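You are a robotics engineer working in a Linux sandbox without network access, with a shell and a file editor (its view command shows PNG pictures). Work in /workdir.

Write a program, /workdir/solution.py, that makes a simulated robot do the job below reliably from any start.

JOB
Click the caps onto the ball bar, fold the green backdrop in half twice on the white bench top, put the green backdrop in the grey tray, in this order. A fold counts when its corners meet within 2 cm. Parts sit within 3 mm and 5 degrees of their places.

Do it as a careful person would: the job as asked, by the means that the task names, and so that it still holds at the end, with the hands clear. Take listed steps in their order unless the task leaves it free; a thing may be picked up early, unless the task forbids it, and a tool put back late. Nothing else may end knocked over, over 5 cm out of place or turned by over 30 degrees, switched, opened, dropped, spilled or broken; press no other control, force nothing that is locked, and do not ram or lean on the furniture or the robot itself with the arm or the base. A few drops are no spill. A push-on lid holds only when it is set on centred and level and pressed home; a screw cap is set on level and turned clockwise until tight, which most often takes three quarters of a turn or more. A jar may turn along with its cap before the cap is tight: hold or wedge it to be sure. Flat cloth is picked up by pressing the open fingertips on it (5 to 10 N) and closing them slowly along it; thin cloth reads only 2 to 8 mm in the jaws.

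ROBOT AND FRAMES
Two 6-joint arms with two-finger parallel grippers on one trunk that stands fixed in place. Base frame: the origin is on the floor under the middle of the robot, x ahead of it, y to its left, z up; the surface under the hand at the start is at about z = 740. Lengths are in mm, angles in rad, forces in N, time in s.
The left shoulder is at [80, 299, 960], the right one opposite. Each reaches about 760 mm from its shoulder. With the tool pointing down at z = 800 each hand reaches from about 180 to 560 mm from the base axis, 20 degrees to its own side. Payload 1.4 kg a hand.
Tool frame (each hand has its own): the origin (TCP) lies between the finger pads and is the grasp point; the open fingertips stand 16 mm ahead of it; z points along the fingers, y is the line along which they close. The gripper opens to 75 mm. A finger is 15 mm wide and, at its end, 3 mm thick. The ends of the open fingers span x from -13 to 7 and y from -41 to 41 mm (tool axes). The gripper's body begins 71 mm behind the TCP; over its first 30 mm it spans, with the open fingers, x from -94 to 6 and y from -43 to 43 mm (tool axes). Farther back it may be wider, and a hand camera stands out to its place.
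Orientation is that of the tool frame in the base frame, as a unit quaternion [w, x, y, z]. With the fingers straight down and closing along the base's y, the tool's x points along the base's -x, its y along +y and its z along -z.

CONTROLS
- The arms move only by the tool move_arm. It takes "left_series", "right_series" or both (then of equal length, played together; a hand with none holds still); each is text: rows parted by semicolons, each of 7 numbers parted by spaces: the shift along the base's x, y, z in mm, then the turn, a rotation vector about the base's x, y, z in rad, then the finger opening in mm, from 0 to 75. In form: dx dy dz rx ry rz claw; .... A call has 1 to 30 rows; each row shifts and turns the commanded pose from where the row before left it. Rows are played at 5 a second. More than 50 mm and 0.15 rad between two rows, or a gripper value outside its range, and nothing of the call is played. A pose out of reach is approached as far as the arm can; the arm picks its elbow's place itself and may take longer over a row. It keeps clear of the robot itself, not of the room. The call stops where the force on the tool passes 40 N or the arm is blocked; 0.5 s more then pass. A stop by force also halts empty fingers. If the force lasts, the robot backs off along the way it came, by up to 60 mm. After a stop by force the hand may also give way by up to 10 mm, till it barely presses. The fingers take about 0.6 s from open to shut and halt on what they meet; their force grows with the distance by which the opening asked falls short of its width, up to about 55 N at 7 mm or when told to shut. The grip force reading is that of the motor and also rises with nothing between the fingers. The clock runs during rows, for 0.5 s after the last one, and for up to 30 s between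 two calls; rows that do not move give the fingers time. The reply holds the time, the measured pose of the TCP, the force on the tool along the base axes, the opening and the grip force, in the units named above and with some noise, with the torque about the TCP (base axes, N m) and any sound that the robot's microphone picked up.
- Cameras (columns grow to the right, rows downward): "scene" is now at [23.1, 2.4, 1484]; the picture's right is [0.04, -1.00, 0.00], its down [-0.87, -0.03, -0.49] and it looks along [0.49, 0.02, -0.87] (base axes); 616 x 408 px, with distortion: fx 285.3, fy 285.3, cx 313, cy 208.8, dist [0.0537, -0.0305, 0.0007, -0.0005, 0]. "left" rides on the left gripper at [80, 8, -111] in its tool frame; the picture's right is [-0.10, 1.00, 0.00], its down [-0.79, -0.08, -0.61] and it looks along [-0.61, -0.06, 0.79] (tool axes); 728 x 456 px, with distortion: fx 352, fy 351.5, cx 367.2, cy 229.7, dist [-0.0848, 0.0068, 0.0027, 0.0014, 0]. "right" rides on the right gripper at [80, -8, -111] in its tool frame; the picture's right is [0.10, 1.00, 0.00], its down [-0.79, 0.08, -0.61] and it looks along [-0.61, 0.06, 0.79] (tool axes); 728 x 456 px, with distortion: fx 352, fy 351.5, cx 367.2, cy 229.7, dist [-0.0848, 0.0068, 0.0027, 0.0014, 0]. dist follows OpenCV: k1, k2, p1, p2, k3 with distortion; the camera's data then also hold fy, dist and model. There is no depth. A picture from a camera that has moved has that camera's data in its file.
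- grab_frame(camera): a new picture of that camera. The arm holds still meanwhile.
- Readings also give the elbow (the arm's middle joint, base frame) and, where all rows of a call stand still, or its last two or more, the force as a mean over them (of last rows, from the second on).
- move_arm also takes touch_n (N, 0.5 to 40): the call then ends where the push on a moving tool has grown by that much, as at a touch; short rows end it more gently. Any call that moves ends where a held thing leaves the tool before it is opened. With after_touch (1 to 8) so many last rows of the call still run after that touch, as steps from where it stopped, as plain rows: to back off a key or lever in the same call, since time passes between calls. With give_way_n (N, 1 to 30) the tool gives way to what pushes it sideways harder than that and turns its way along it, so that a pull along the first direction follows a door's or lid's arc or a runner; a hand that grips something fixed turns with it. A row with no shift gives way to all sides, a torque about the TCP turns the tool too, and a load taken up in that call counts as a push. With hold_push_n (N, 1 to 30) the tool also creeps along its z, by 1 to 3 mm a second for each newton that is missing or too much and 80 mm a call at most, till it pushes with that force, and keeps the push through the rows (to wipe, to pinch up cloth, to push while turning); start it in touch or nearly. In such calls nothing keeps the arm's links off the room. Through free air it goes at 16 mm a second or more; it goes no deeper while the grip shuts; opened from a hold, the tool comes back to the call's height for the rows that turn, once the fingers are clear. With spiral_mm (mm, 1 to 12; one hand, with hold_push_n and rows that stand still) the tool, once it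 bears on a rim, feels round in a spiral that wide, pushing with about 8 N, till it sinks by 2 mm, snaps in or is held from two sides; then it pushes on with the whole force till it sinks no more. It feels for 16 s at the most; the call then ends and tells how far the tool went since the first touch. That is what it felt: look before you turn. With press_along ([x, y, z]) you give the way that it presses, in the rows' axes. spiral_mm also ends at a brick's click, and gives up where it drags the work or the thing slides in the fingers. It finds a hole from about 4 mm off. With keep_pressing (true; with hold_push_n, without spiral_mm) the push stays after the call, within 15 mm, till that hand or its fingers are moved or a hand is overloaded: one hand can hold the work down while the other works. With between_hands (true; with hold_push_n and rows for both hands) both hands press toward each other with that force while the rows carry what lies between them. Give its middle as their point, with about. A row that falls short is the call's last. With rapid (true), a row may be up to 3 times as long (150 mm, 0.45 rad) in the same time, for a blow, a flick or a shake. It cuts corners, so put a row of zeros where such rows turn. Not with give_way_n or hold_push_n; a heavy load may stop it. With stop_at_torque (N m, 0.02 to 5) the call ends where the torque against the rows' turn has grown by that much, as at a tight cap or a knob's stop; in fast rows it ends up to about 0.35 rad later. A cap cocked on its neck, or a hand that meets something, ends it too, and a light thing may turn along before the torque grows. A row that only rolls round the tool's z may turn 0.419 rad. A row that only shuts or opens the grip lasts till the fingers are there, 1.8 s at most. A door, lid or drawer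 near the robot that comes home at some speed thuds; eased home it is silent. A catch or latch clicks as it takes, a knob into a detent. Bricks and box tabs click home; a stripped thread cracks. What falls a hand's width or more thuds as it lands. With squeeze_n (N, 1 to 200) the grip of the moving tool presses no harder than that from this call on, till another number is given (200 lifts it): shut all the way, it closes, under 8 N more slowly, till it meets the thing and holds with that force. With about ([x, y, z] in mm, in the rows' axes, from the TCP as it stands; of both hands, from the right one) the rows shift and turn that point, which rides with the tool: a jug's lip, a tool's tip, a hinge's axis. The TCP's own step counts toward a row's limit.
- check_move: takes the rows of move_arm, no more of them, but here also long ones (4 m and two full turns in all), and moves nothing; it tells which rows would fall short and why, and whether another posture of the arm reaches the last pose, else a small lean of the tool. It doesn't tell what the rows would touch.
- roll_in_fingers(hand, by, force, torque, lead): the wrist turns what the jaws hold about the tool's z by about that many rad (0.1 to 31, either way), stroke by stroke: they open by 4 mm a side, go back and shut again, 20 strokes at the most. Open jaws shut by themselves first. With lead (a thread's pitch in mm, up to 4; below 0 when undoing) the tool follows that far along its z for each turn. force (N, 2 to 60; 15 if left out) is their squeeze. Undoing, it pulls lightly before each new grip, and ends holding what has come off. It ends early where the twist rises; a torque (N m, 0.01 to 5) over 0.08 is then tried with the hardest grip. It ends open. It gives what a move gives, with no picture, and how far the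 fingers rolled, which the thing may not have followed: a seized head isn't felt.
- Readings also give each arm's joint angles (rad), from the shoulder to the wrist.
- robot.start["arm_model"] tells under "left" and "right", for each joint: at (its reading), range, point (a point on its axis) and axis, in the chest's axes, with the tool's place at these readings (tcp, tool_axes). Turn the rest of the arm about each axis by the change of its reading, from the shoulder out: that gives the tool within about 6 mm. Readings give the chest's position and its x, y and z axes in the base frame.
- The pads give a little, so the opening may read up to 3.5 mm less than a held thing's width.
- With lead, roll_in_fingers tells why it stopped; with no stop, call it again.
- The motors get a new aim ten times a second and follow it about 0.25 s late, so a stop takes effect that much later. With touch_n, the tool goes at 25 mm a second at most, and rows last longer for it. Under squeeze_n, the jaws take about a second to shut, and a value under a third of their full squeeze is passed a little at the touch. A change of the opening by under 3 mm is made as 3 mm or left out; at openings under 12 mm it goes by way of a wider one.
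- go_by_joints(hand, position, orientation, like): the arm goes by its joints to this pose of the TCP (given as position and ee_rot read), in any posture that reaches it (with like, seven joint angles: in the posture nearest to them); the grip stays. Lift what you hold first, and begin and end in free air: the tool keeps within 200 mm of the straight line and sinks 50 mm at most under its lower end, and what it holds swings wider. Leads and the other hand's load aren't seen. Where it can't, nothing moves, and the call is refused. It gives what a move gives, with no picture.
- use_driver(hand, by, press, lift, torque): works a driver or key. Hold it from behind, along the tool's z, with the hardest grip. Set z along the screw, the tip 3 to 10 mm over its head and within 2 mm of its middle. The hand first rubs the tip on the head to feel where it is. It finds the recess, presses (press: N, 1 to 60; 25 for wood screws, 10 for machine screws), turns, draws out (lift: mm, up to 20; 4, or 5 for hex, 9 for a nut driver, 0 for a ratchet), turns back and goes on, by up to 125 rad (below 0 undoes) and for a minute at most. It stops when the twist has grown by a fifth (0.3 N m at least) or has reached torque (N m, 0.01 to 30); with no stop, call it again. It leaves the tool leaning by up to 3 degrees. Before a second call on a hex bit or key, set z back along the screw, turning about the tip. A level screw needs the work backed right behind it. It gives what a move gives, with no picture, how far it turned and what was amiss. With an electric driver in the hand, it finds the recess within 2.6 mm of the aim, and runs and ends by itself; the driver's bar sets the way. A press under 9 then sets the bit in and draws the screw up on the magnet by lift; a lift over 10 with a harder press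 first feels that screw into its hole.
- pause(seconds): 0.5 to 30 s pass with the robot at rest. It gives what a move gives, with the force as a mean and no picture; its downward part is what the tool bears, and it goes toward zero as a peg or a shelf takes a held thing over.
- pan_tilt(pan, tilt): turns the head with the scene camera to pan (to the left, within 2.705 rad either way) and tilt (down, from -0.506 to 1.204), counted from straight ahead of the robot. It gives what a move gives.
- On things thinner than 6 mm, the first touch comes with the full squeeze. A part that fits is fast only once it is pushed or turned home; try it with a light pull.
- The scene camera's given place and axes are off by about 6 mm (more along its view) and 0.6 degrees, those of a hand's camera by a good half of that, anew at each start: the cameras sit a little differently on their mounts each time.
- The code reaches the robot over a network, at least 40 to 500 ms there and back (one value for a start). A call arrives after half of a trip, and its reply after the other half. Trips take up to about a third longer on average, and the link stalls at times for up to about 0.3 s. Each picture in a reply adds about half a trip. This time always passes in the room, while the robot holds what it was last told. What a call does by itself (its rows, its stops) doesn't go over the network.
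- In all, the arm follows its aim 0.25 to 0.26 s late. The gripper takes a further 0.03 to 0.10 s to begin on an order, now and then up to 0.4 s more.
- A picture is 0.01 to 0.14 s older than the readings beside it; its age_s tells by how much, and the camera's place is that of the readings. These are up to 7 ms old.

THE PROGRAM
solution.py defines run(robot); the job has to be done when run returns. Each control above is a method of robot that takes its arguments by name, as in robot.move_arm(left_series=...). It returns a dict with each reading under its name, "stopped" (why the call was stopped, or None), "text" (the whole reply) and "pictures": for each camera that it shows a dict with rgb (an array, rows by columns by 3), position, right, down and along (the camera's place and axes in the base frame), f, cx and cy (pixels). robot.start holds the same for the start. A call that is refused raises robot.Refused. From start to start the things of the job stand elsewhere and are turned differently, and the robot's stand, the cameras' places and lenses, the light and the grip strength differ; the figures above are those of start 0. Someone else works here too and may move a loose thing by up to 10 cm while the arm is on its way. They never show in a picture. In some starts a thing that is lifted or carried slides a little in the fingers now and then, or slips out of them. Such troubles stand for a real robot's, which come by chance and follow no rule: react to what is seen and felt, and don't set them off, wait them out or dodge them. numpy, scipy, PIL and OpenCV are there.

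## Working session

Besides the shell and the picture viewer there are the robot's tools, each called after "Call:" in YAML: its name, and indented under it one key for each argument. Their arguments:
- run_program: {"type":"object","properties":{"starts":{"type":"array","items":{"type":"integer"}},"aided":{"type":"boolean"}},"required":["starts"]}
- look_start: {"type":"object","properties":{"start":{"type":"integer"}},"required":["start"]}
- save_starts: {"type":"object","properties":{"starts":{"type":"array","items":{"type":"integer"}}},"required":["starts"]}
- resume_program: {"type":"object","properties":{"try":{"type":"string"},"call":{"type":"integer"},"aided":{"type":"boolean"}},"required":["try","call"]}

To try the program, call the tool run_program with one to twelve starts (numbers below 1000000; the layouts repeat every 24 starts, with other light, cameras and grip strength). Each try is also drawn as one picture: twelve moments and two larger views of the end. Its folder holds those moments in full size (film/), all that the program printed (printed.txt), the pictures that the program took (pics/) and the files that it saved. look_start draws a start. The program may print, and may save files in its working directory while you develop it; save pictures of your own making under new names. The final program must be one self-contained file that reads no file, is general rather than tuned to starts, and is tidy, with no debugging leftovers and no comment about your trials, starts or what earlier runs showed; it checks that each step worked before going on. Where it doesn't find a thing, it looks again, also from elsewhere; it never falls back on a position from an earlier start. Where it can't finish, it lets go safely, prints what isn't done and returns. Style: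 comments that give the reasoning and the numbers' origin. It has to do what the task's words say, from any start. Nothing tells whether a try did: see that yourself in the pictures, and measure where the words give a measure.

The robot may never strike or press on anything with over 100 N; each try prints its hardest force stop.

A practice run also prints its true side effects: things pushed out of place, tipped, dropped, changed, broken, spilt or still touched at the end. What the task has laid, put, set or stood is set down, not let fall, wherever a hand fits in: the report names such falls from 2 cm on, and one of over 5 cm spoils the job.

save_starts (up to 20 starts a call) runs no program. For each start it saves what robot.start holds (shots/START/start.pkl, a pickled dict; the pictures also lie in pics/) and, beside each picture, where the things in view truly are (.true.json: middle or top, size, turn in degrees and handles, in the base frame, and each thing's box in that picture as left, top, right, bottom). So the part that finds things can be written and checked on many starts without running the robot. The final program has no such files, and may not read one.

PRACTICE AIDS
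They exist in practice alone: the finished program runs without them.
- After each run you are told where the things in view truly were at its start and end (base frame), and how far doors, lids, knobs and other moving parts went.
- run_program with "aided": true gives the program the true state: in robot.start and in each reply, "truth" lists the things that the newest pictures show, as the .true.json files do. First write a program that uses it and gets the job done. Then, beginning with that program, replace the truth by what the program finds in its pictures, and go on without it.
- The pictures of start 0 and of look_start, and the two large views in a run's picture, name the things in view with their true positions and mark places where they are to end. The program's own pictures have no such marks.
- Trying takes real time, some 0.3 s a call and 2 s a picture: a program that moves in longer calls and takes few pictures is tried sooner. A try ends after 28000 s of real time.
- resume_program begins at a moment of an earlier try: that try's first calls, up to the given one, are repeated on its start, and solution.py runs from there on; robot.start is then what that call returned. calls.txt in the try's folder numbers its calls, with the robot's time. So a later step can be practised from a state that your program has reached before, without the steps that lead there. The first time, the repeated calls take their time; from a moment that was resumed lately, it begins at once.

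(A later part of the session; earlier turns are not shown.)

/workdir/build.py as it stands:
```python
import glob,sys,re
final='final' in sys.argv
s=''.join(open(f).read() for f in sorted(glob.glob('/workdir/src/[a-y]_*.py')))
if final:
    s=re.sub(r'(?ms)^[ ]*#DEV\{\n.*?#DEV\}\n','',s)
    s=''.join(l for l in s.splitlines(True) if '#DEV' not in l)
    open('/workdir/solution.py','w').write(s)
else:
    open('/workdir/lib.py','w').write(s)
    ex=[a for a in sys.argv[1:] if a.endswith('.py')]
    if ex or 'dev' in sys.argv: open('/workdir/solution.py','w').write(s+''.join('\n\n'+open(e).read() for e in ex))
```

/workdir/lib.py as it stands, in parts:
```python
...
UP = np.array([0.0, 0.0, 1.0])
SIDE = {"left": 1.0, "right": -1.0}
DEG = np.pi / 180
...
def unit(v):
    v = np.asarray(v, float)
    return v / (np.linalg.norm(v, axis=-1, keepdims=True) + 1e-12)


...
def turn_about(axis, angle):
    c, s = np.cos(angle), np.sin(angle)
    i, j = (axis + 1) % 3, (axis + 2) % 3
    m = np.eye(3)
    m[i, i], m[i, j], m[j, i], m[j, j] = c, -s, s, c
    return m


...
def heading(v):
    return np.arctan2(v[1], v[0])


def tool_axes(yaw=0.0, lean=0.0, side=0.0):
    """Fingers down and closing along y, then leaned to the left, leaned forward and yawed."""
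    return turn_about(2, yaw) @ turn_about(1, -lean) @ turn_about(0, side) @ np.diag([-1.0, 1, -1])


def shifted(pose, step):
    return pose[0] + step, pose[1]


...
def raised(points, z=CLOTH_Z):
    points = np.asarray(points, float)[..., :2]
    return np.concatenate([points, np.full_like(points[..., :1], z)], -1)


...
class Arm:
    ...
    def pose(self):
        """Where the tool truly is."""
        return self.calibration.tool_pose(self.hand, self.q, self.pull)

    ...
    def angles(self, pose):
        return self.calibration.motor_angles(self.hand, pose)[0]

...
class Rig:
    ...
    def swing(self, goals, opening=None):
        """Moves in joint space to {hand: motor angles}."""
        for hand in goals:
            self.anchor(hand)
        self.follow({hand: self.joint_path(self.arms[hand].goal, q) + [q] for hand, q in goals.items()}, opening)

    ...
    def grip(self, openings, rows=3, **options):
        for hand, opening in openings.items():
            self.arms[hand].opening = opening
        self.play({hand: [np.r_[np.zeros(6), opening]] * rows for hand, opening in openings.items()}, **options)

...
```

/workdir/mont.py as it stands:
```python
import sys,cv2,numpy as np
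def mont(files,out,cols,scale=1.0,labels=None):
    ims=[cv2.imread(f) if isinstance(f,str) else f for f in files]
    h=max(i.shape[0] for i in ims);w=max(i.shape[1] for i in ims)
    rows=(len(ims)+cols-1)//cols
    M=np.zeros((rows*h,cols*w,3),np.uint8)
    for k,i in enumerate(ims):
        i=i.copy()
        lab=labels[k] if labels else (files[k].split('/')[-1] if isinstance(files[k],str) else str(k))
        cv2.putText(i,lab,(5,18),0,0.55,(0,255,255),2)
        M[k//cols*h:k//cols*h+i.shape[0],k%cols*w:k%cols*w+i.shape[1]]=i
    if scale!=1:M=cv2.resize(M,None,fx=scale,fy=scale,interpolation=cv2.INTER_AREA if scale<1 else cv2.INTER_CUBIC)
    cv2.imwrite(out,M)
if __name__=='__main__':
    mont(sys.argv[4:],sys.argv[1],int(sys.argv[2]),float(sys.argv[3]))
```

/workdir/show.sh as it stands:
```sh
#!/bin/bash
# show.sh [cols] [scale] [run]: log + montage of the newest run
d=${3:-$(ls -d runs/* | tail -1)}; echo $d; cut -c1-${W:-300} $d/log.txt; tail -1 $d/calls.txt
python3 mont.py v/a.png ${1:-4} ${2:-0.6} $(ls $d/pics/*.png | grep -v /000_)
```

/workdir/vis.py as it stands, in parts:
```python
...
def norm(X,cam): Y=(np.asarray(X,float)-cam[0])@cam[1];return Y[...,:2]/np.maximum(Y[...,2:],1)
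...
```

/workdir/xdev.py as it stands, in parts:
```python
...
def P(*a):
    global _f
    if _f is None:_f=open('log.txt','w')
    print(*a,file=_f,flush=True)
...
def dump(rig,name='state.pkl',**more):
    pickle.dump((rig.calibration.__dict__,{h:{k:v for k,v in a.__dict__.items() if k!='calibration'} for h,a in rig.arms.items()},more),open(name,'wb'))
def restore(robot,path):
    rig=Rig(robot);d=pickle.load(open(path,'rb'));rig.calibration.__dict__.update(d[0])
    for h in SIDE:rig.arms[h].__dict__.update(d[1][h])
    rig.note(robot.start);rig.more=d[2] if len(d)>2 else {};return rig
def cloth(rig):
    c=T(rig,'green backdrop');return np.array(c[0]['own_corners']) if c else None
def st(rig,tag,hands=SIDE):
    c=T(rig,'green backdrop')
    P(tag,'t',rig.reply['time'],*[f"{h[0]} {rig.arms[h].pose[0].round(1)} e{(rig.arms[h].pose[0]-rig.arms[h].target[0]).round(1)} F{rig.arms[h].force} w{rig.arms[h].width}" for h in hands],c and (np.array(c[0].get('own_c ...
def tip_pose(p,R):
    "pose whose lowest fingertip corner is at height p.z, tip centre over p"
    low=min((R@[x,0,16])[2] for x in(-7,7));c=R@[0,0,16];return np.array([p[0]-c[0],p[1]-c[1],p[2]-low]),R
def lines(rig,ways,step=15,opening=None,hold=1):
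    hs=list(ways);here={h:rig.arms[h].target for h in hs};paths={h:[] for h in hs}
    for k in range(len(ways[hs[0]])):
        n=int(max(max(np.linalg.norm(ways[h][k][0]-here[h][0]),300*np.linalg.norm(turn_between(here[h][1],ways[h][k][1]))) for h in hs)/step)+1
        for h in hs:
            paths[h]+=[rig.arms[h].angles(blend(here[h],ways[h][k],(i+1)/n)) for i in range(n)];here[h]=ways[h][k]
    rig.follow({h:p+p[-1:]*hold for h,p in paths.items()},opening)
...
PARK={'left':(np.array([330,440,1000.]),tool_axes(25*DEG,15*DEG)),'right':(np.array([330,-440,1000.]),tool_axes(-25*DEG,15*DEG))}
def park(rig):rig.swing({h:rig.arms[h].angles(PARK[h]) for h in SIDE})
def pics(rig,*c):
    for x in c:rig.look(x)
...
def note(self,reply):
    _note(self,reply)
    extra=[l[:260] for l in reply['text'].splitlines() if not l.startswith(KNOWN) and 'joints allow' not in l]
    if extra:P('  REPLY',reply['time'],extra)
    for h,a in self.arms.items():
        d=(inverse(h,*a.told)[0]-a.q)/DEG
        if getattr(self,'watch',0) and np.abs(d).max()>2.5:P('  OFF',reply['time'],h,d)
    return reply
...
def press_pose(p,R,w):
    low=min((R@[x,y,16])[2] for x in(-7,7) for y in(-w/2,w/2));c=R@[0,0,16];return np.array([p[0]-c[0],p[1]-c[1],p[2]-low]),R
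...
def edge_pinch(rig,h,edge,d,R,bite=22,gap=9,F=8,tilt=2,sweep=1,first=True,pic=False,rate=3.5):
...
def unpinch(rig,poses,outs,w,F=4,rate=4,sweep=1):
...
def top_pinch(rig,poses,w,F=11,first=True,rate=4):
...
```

```bash
cd /workdir && ./show.sh 4 0.5
```

```text
runs/029_start0
press t 104.0 l [428.  219.2 755.8] e[-4.2  1.1 -2.2] F[-1.1 -1.3 13.3] w39.8 r [ 448.  -129.8  759.8] e[-0.8  0.6  1.5] F[ 1.7  1.5 15.7] w40.1 ([[278, 225, 741], [296, -154, 741], [604, -137, 741], [582, 241, 742]], 752.0, 0.98)
shut t 112.0 l [430.3 219.5 755.2] e[-1.8  1.4 -2.8] F[-2.1  0.7 15. ] w3.1 r [ 446.8 -130.1  759.8] e[-2.   0.4  1.5] F[-1.4  0.8 17.6] w2.7 ([[295, 231, 741], [312, -157, 741], [589, -143, 741], [570, 241, 742]], 759.0, 0.93)
lift t 113.8 l [431.4 219.7 784.1] e[-1.2  0.6 -2.8] F[-0.3  1.1 -3.4] w2.7 r [ 447.1 -131.   781. ] e[-2.1  1.  -6. ] F[-0.3 -0.8 -4.2] w2.7 ([[301, 233, 741], [314, -155, 741], [589, -143, 741], [569, 242, 742]], 779.0, 0.92)
hang t 116.2 l [497.7 205.5 919.3] e[ 1.1 -1.7  1.7] F[-7.7  1.  -1.9] w2.7 r [ 496.4 -134.8  916.8] e[0.5 2.3 0.2] F[-11.6  -3.5  -3.8] w2.7 ([[498, 227, 762], [498, -157, 759], [514, -156, 759], [518, 221, 764]], 913.0, 0.14)
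laid t 119.5 l [346.3 212.3 776.6] e[-6.9  2.8 -4.4] F[0.8 1.  3.3] w2.7 r [ 349.2 -142.4  777.8] e[-4.8 -2.8 -3.4] F[ 1.5 -0.3  3.7] w2.7 ([[485, 230, 741], [492, -159, 741], [493, -156, 742], [488, 226, 744]], 771.0, 0.49)
down t 121.7 l [318.7 212.2 759. ] e[-7.1  2.8 -3.4] F[1.8 0.4 4.7] w2.7 r [ 323.  -143.5  759.6] e[-3.6 -4.1 -3. ] F[ 1.7 -0.2  4.3] w2.7 ([[468, 230, 741], [475, -159, 741], [476, -157, 742], [470, 226, 744]], 755.0, 0.51)
open t 123.3 l [325.2 212.1 764.4] e[-0.6  2.7  1.9] F[1.7 0.7 5.8] w29.6 r [ 331.3 -143.5  766.2] e[ 4.7 -4.   3.5] F[-0.3  1.3  0.7] w29.6 ([[468, 230, 741], [475, -159, 741], [476, -157, 742], [470, 226, 744]], 753.0, 0.51)
up t 125.7 l [301.6 205.8 854.3] e[ 0.3 -3.6  2.4] F[ 2.2  1.3 -5. ] w29.9 r [ 304.5 -139.   852.5] e[2.5 1.2 0.8] F[ 0.8 -2.1 -4.5] w29.6 ([[468, 230, 741], [475, -159, 741], [476, -157, 742], [470, 226, 744]], 745.0, 0.51)
end t 131.9 l [ 331.   440.5 1000.3] e[ 0.5  0.5 -1.1] F[-4.4 -3.  -3.8] w29.9 r [ 331.2 -439.   997.2] e[ 0.5  0.6 -1.9] F[ 0.4 -0.3 -4.3] w29.6 ([[468, 230, 741], [475, -159, 741], [476, -157, 742], [470, 226, 744]], 745.0, 0.51)
86 132.0 s grab_frame
```

View /workdir/v/a.png

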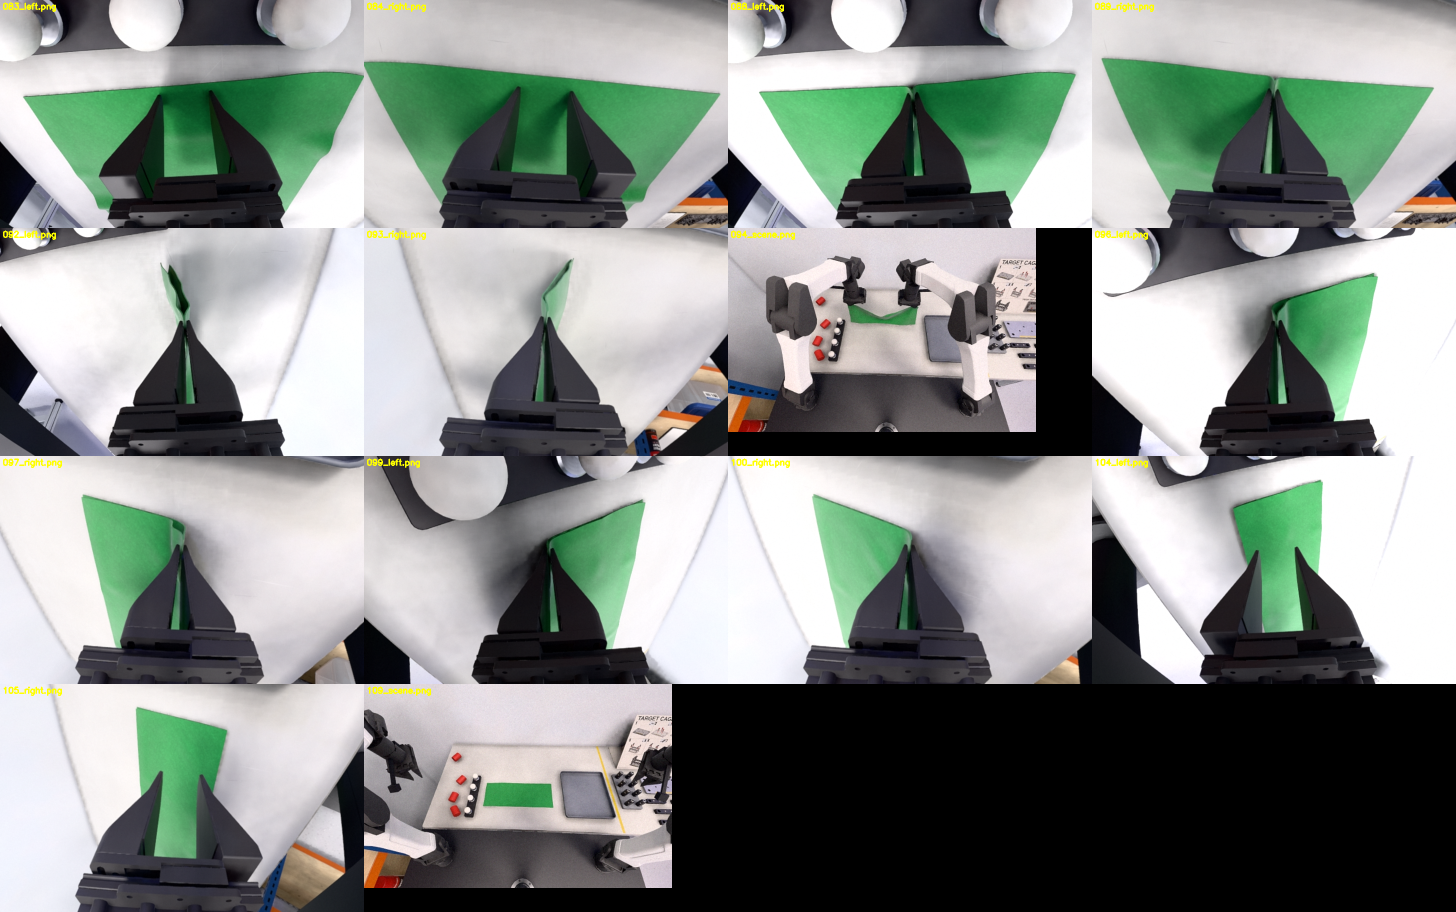

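```bash
cd /workdir
cat > x14.py <<'EOF'
def run(robot):
    rig=restore(robot,'/workdir/runs/029_start0/state.pkl');cal=rig.calibration
    C=cloth(rig);L=380;v=unit(C[0]+C[3]-C[1]-C[2]);v[2]=0;u=np.cross(v,UP);yaw=heading(u)
    far=raised(C.mean(0),740);near=far-154*u;bite=28
    def R(h,lean=25,out=0,yaw=0):return turn_about(2,yaw)@turn_about(1,SIDE[h]*out*DEG)@tool_axes(-SIDE[h]*np.pi/2,lean*DEG)
    def go(*W,step=20):lines(rig,{h:[w[h] for w in W] for h in W[0]},step=step)
    o,pr=edge_pinch(rig,'right',near,u,R('right',yaw=yaw),bite=bite,gap=8,F=12,tilt=3.8,pic=True);P(*o)
    tip=pr[0]+16*pr[1][:,2];go({'right':tip_pose(raised(tip,747),R('right',30,20,yaw))});pics(rig,'right');st(rig,'r')
    o,pl=edge_pinch(rig,'left',far,-u,R('left',yaw=yaw),bite=bite,gap=8,F=12,tilt=3.8,pic=True);P(*o)
    tl=pl[0]+16*pl[1][:,2];go({'left':tip_pose(raised(tl,747),R('left',30,10,yaw))});pics(rig,'left');st(rig,'l')
    tips={h:a.pose[0]+16*a.pose[1][:,2] for h,a in rig.arms.items()};span=np.linalg.norm(tips['left']-tips['right']);P(span)
    x0=395
    def at(y,z):return {h:tip_pose(np.array([x0+SIDE[h]*span/2,y,741+z]),R(h,30,15)) for h in SIDE}
    go(at(35,45));st(rig,'lift');pics(rig,'left','right')
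    y0=-110
    go(at(40,L/2),at(y0+L/2+10,L/2+15));st(rig,'hang');pics(rig,'left','right','scene')
    go(at(y0+L/2-30,L/2-25),at(y0+25,25));st(rig,'laid');pics(rig,'left','right')
    go(at(y0,10),step=10);st(rig,'down');pics(rig,'left','right')
    rig.grip({h:30 for h in SIDE},rows=1);st(rig,'open')
    lines(rig,{h:[shifted(rig.arms[h].target,np.array([0,0,90.]))] for h in SIDE});st(rig,'up');pics(rig,'left','right')
    lines(rig,{h:[shifted(rig.arms[h].target,np.array([0,SIDE[h]*150,50.]))] for h in SIDE})
    park(rig);rig.note(robot.pause(seconds=.5));st(rig,'end');dump(rig);pics(rig,'scene')
EOF
python3 build.py xdev.py x14.py
```

```text
(no output)
```

Call:
resume_program:
  try: "029_start0"
  call: 86
  aided: true

```text
start 0: the program crashed; ended at 178 s after 28 calls; force stops 0; side effects: bd cloth is still touched; picture: runs/030_start0/film.png
truly, at the start (base frame, mm): sphere cap middle [653.0, 451.0, 759.0], turned -31.0 degrees; sphere cap middle [361.0, 394.0, 759.0], turned 169.0 degrees; sphere cap middle [281.0, 362.0, 759.0], turned -144.0 degrees; sphere cap middle [476.0, 379.0, 759.0], turned 149.0 degrees; green backdrop middle [440.0, 44.0, 741.0], its own corners [[278.0, 225.0, 741.0], [296.0, -154.0, 741.0], [604.0, -137.0, 741.0], [582.0, 241.0, 742.0]], 98% lying open; white bench top top [498.0, -295.0, 740.0], turned -90.0 degrees; tray top [412.0, -342.0, 744.0], turned -90.0 degrees; ball bar middle [383.0, 290.0, 771.0], turned -90.0 degrees; grey tray middle [412.0, -342.0, 752.0], turned -90.0 degrees
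truly, at the end (base frame, mm): sphere cap middle [653.0, 451.0, 759.0], turned -31.0 degrees; sphere cap middle [361.0, 394.0, 759.0], turned 169.0 degrees; sphere cap middle [281.0, 362.0, 759.0], turned -144.0 degrees; green backdrop middle [375.0, 41.0, 840.0], its own corners [[372.0, 67.0, 741.0], [328.0, -15.0, 741.0], [442.0, 2.0, 752.0], [490.0, 64.0, 781.0]], 15% lying open; tray top [412.0, -342.0, 744.0], turned -90.0 degrees; ball bar middle [383.0, 290.0, 771.0], turned -90.0 degrees; grey tray middle [412.0, -342.0, 752.0], turned -90.0 degrees
Traceback (most recent call last):
  File "solution.py", line 1027, in run
    go(at(40,L/2),at(y0+L/2+10,L/2+15));st(rig,'hang');pics(rig,'left','right','scene')
    ~~^^^^^^^^^^^^^^^^^^^^^^^^^^^^^^^^^
  File "solution.py", line 1017, in go
    def go(*W,step=20):lines(rig,{h:[w[h] for w in W] for h in W[0]},step=step)
                       ~~~~~^^^^^^^^^^^^^^^^^^^^^^^^^^^^^^^^^^^^^^^^^^^^^^^^^^^
  File "solution.py", line 884, in lines
    rig.follow({h:p+p[-1:]*hold for h,p in paths.items()},opening)
    ~~~~~~~~~~^^^^^^^^^^^^^^^^^^^^^^^^^^^^^^^^^^^^^^^^^^^^^^^^^^^^
  File "solution.py", line 765, in follow
    self.play({hand: [self.arms[hand].step_to(q, self.arms[hand].opening if opening is None else opening)
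    ~~~~~~~~~^^^^^^^^^^^^^^^^^^^^^^^^^^^^^^^^^^^^^^^^^^^^^^^^^^^^^^^^^^^^^^^^^^^^^^^^^^^^^^^^^^^^^^^^^^^^
  File "solution.py", line 747, in play
    raise Stopped(self.reply["stopped"] or "a pose was out of reach")
<run_path>.Stopped: a pose was out of reach
```

```bash
cd /workdir && ./show.sh 5 0.45
```

```text
runs/030_start0
  REPLY 132.0 ['taken']
[-2.97 -2.9   3.35] -0.5964787657608488 19.7 6.671271535334219 w 2.7
r t 153.3 l [ 331.6  440.8 1001.6] e[1.  0.8 0.1] F[-3.8 -2.6 -1.9] w29.9 r [339.2  24.4 761.8] e[-2.9  0.9 -0.5] F[ 3.6  3.8 -0.3] w2.0 ([[463, 229, 741], [453, -160, 741], [453, -157, 743], [464, 225, 744]], 758.0, 0.48)
  REPLY 166.6 ['stopped in row 7 (left hand): the held thing left the tool; the commanded pose is now the measured one']
[-2.56  0.02 -0.68] 0.2375497828147 16.0 S 7.175945535887337 w 2.7
l t 173.8 l [448.3  41.2 766.6] e[ 1.1 -0.   0.7] F[-9.   2.5  1.6] w2.7 r [340.3  23.3 761.6] e[-1.9 -0.2 -0.6] F[ 0.2  0.2 -1.1] w2.0 ([[473, 221, 741], [457, -157, 741], [459, -154, 742], [479, 207, 744]], 762.0, 0.47)
101.41849511545844
lift t 175.3 l [449.8  41.4 805. ] e[-0.1 -0.4  0.5] F[-11.3   3.5   0.1] w2.7 r [337.1  29.3 794.5] e[-2.6  1.6 -7.2] F[-0.9  0.9 -4.2] w2.0 ([[474, 220, 741], [450, -149, 741], [452, -146, 742], [489, 187, 744]], 799.0, 0.45)
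  REPLY 177.7 ['left hand out of reach, approached as far as the arm can: row 8 (row 8: joint 4 at its end (1 is at the shoulder); short by 5.0 mm and 0.0 rad)']
114 177.7 s move_arm
```

View /workdir/v/a.png

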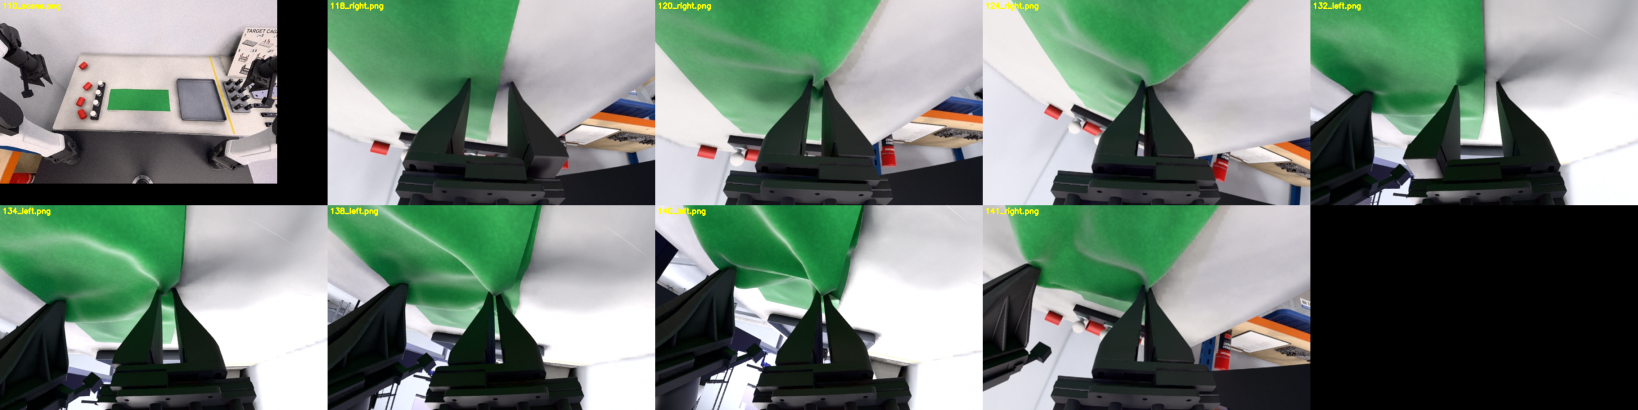

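```bash
cd /workdir
cat > x15.py <<'EOF'
def run(robot):
    rig=restore(robot,'/workdir/runs/029_start0/state.pkl');cal=rig.calibration
    for h,t,w,F,m in(('left',.5,60,11,14),('right',.78,75,11,14),('left',.25,45,11,14),('right',.55,60,6,14)):
        C=cloth(rig);a=rig.arms[h];v=unit(C[0]+C[3]-C[1]-C[2]);v[2]=0;u=np.cross(v,UP)
        g=raised((1-t)*(C[0]+C[3])/2+t*(C[1]+C[2])/2-m*u,742);pose=press_pose(g,tool_axes(heading(u),15*DEG),w)
        top_pinch(rig,{h:pose},w,F);pics(rig,h)
        try:
            lines(rig,{h:[shifted(pose,40*UP)]});pics(rig,h);P(h,t,w,F,'lifted',a.width,(cloth(rig)-C)[:,:2].tolist())
            lines(rig,{h:[shifted(pose,8*UP)]});unpinch(rig,{h:pose},{h:0*u},w,F=10,sweep=0)
        except Stopped as e:P(e);rig.grip({h:w})
        lines(rig,{h:[shifted(pose,100*UP)]});pics(rig,h);rig.swing({h:a.angles(PARK[h])})
EOF
python3 build.py xdev.py x15.py
```

```text
(no output)
```

Call:
resume_program:
  try: "029_start0"
  call: 86
  aided: true

```text
start 0: the program ran to its end; ended at 261 s after 73 calls; force stops 0; side effects: none; picture: runs/031_start0/film.png
truly, at the start (base frame, mm): sphere cap middle [653.0, 451.0, 759.0], turned -31.0 degrees; sphere cap middle [361.0, 394.0, 759.0], turned 169.0 degrees; sphere cap middle [281.0, 362.0, 759.0], turned -144.0 degrees; sphere cap middle [476.0, 379.0, 759.0], turned 149.0 degrees; green backdrop middle [440.0, 44.0, 741.0], its own corners [[278.0, 225.0, 741.0], [296.0, -154.0, 741.0], [604.0, -137.0, 741.0], [582.0, 241.0, 742.0]], 98% lying open; white bench top top [498.0, -295.0, 740.0], turned -90.0 degrees; tray top [412.0, -342.0, 744.0], turned -90.0 degrees; ball bar middle [383.0, 290.0, 771.0], turned -90.0 degrees; grey tray middle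 [412.0, -342.0, 752.0], turned -90.0 degrees
truly, at the end (base frame, mm): sphere cap middle [653.0, 451.0, 759.0], turned -31.0 degrees; sphere cap middle [361.0, 394.0, 759.0], turned 169.0 degrees; sphere cap middle [281.0, 362.0, 759.0], turned -144.0 degrees; sphere cap middle [476.0, 379.0, 759.0], turned 149.0 degrees; green backdrop middle [442.0, 30.0, 744.0], its own corners [[519.0, 195.0, 741.0], [535.0, -128.0, 741.0], [538.0, -117.0, 742.0], [518.0, 193.0, 744.0]], 47% lying open; white bench top top [498.0, -295.0, 740.0], turned -90.0 degrees; tray top [412.0, -342.0, 744.0], turned -90.0 degrees; hexagon post middle [351.0, -546.0, 776.0], turned -90.0 degrees; hexagon post middle [409.0, -546.0, 776.0], turned -90.0 degrees; hexagon post middle [351.0, -604.0, 776.0], turned -90.0 degrees; hexagon post middle [467.0, -546.0, 776.0], turned -90.0 degrees; grey tray middle [412.0, -342.0, 752.0], turned -90.0 degrees; hexagon post middle [409.0, -604.0, 776.0], turned -90.0 degrees; ball bar middle [383.0, 290.0, 771.0], turned -90.0 degrees; post holder middle [438.0, -575.0, 747.0], turned -90.0 degrees; hexagon post middle [467.0, -604.0, 776.0], turned -90.0 degrees
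```

```bash
cd /workdir && ./show.sh 4 0.55 | grep -v -e ^press -e ^touch
```

```text
runs/031_start0
  REPLY 132.0 ['taken']
  REPLY 146.4 ['stopped in row 12 (left hand): the held thing left the tool; the commanded pose is now the measured one']
shut t 147.8 l [452.5  32.  762.7] e[ 1.4 -0.4  2.1] F[ 1.1 -0.7  1.4] w3.4 ([[494, 195, 741], [495, -134, 741], [497, -128, 742], [495, 192, 744]], 770.0, 0.46)
left 0.5 60 11 lifted 3.4 [[29.0, -41.0], [23.0, 32.0], [25.0, 36.0], [28.0, -40.0]]
shut t 177.5 r [474.3 -66.5 759.7] e[ 1.4  3.7 -0.8] F[-1.4 -1.1 19.5] w7.1 ([[493, 208, 741], [493, -115, 743], [500, -103, 752], [493, 206, 744]], 768.0, 0.46)
right 0.78 75 11 lifted 6.1 [[4.0, -5.0], [17.0, 50.0], [15.0, 54.0], [3.0, -4.0]]
shut t 214.5 l [475.2 118.8 758.3] e[-5.2 -2.2 -2.1] F[ 0.6 -0.8 15.1] w8.5 ([[505, 181, 741], [510, -145, 741], [513, -133, 742], [505, 178, 745]], 764.0, 0.47)
left 0.25 45 11 lifted 5.4 [[21.0, -44.0], [0.0, -8.0], [1.0, -8.0], [19.0, -46.0]]
shut t 246.5 r [494.   15.  760.8] e[2.9 3.  0. ] F[-0.7 -1.1 13.5] w4.4 ([[518, 199, 741], [537, -121, 741], [541, -110, 742], [517, 198, 744]], 765.0, 0.46)
right 0.55 60 6 lifted 4.1 [[14.0, -8.0], [27.0, 27.0], [28.0, 27.0], [15.0, -9.0]]
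159 261.4 s move_arm
```

View /workdir/v/a.png

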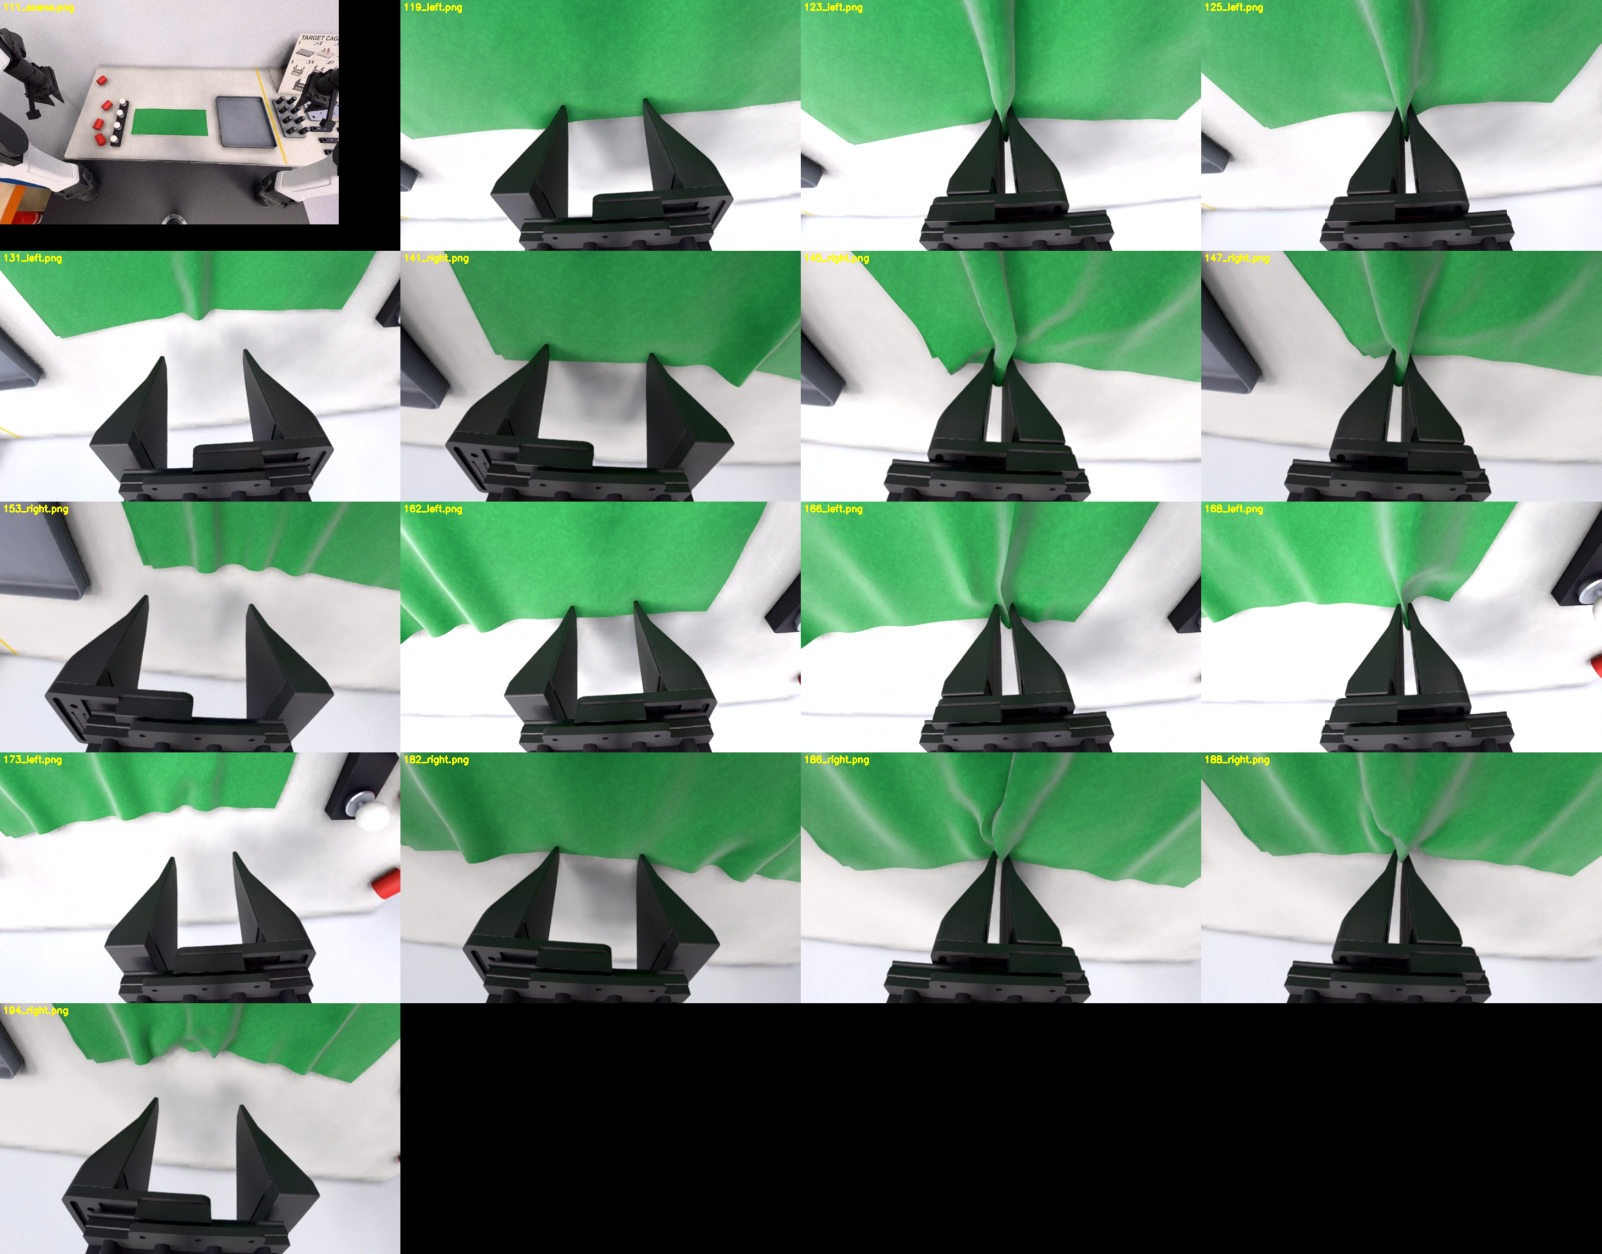

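```bash
cd /workdir && ls && wc -l src/*.py xdev.py && cat build.py
```

```text
__pycache__
build.py
cams.pkl
crop.py
dev.py
fing.pkl
fitcam.py
fiterr.py
fiterr0.py
fiterr2.py
fitfing.py
fitgeo.py
k0.py
kin.py
lib.py
mont.py
pics
plan.py
runs
s2.sh
shots
show.sh
solution.py
src
start0
t1.py
t10.py
t11.py
t12.py
t2.py
t3.py
t4.py
t5.py
t6.py
t7.py
t8.py
t9.py
tab.py
v
vis.py
x1.py
x10.py
x11.py
x12.py
x13.py
x14.py
x15.py
x2.py
x3.py
x4.py
x5.py
x6.py
x7.py
x8.py
x9.py
xdev.py
  141 src/a_base.py
  499 src/b_vision.py
  192 src/c_motion.py
  175 xdev.py
 1007 total
import glob,sys,re
final='final' in sys.argv
s=''.join(open(f).read() for f in sorted(glob.glob('/workdir/src/[a-y]_*.py')))
if final:
    s=re.sub(r'(?ms)^[ ]*#DEV\{\n.*?#DEV\}\n','',s)
    s=''.join(l for l in s.splitlines(True) if '#DEV' not in l)
    open('/workdir/solution.py','w').write(s)
else:
    open('/workdir/lib.py','w').write(s)
    ex=[a for a in sys.argv[1:] if a.endswith('.py')]
    if ex or 'dev' in sys.argv: open('/workdir/solution.py','w').write(s+''.join('\n\n'+open(e).read() for e in ex))
```

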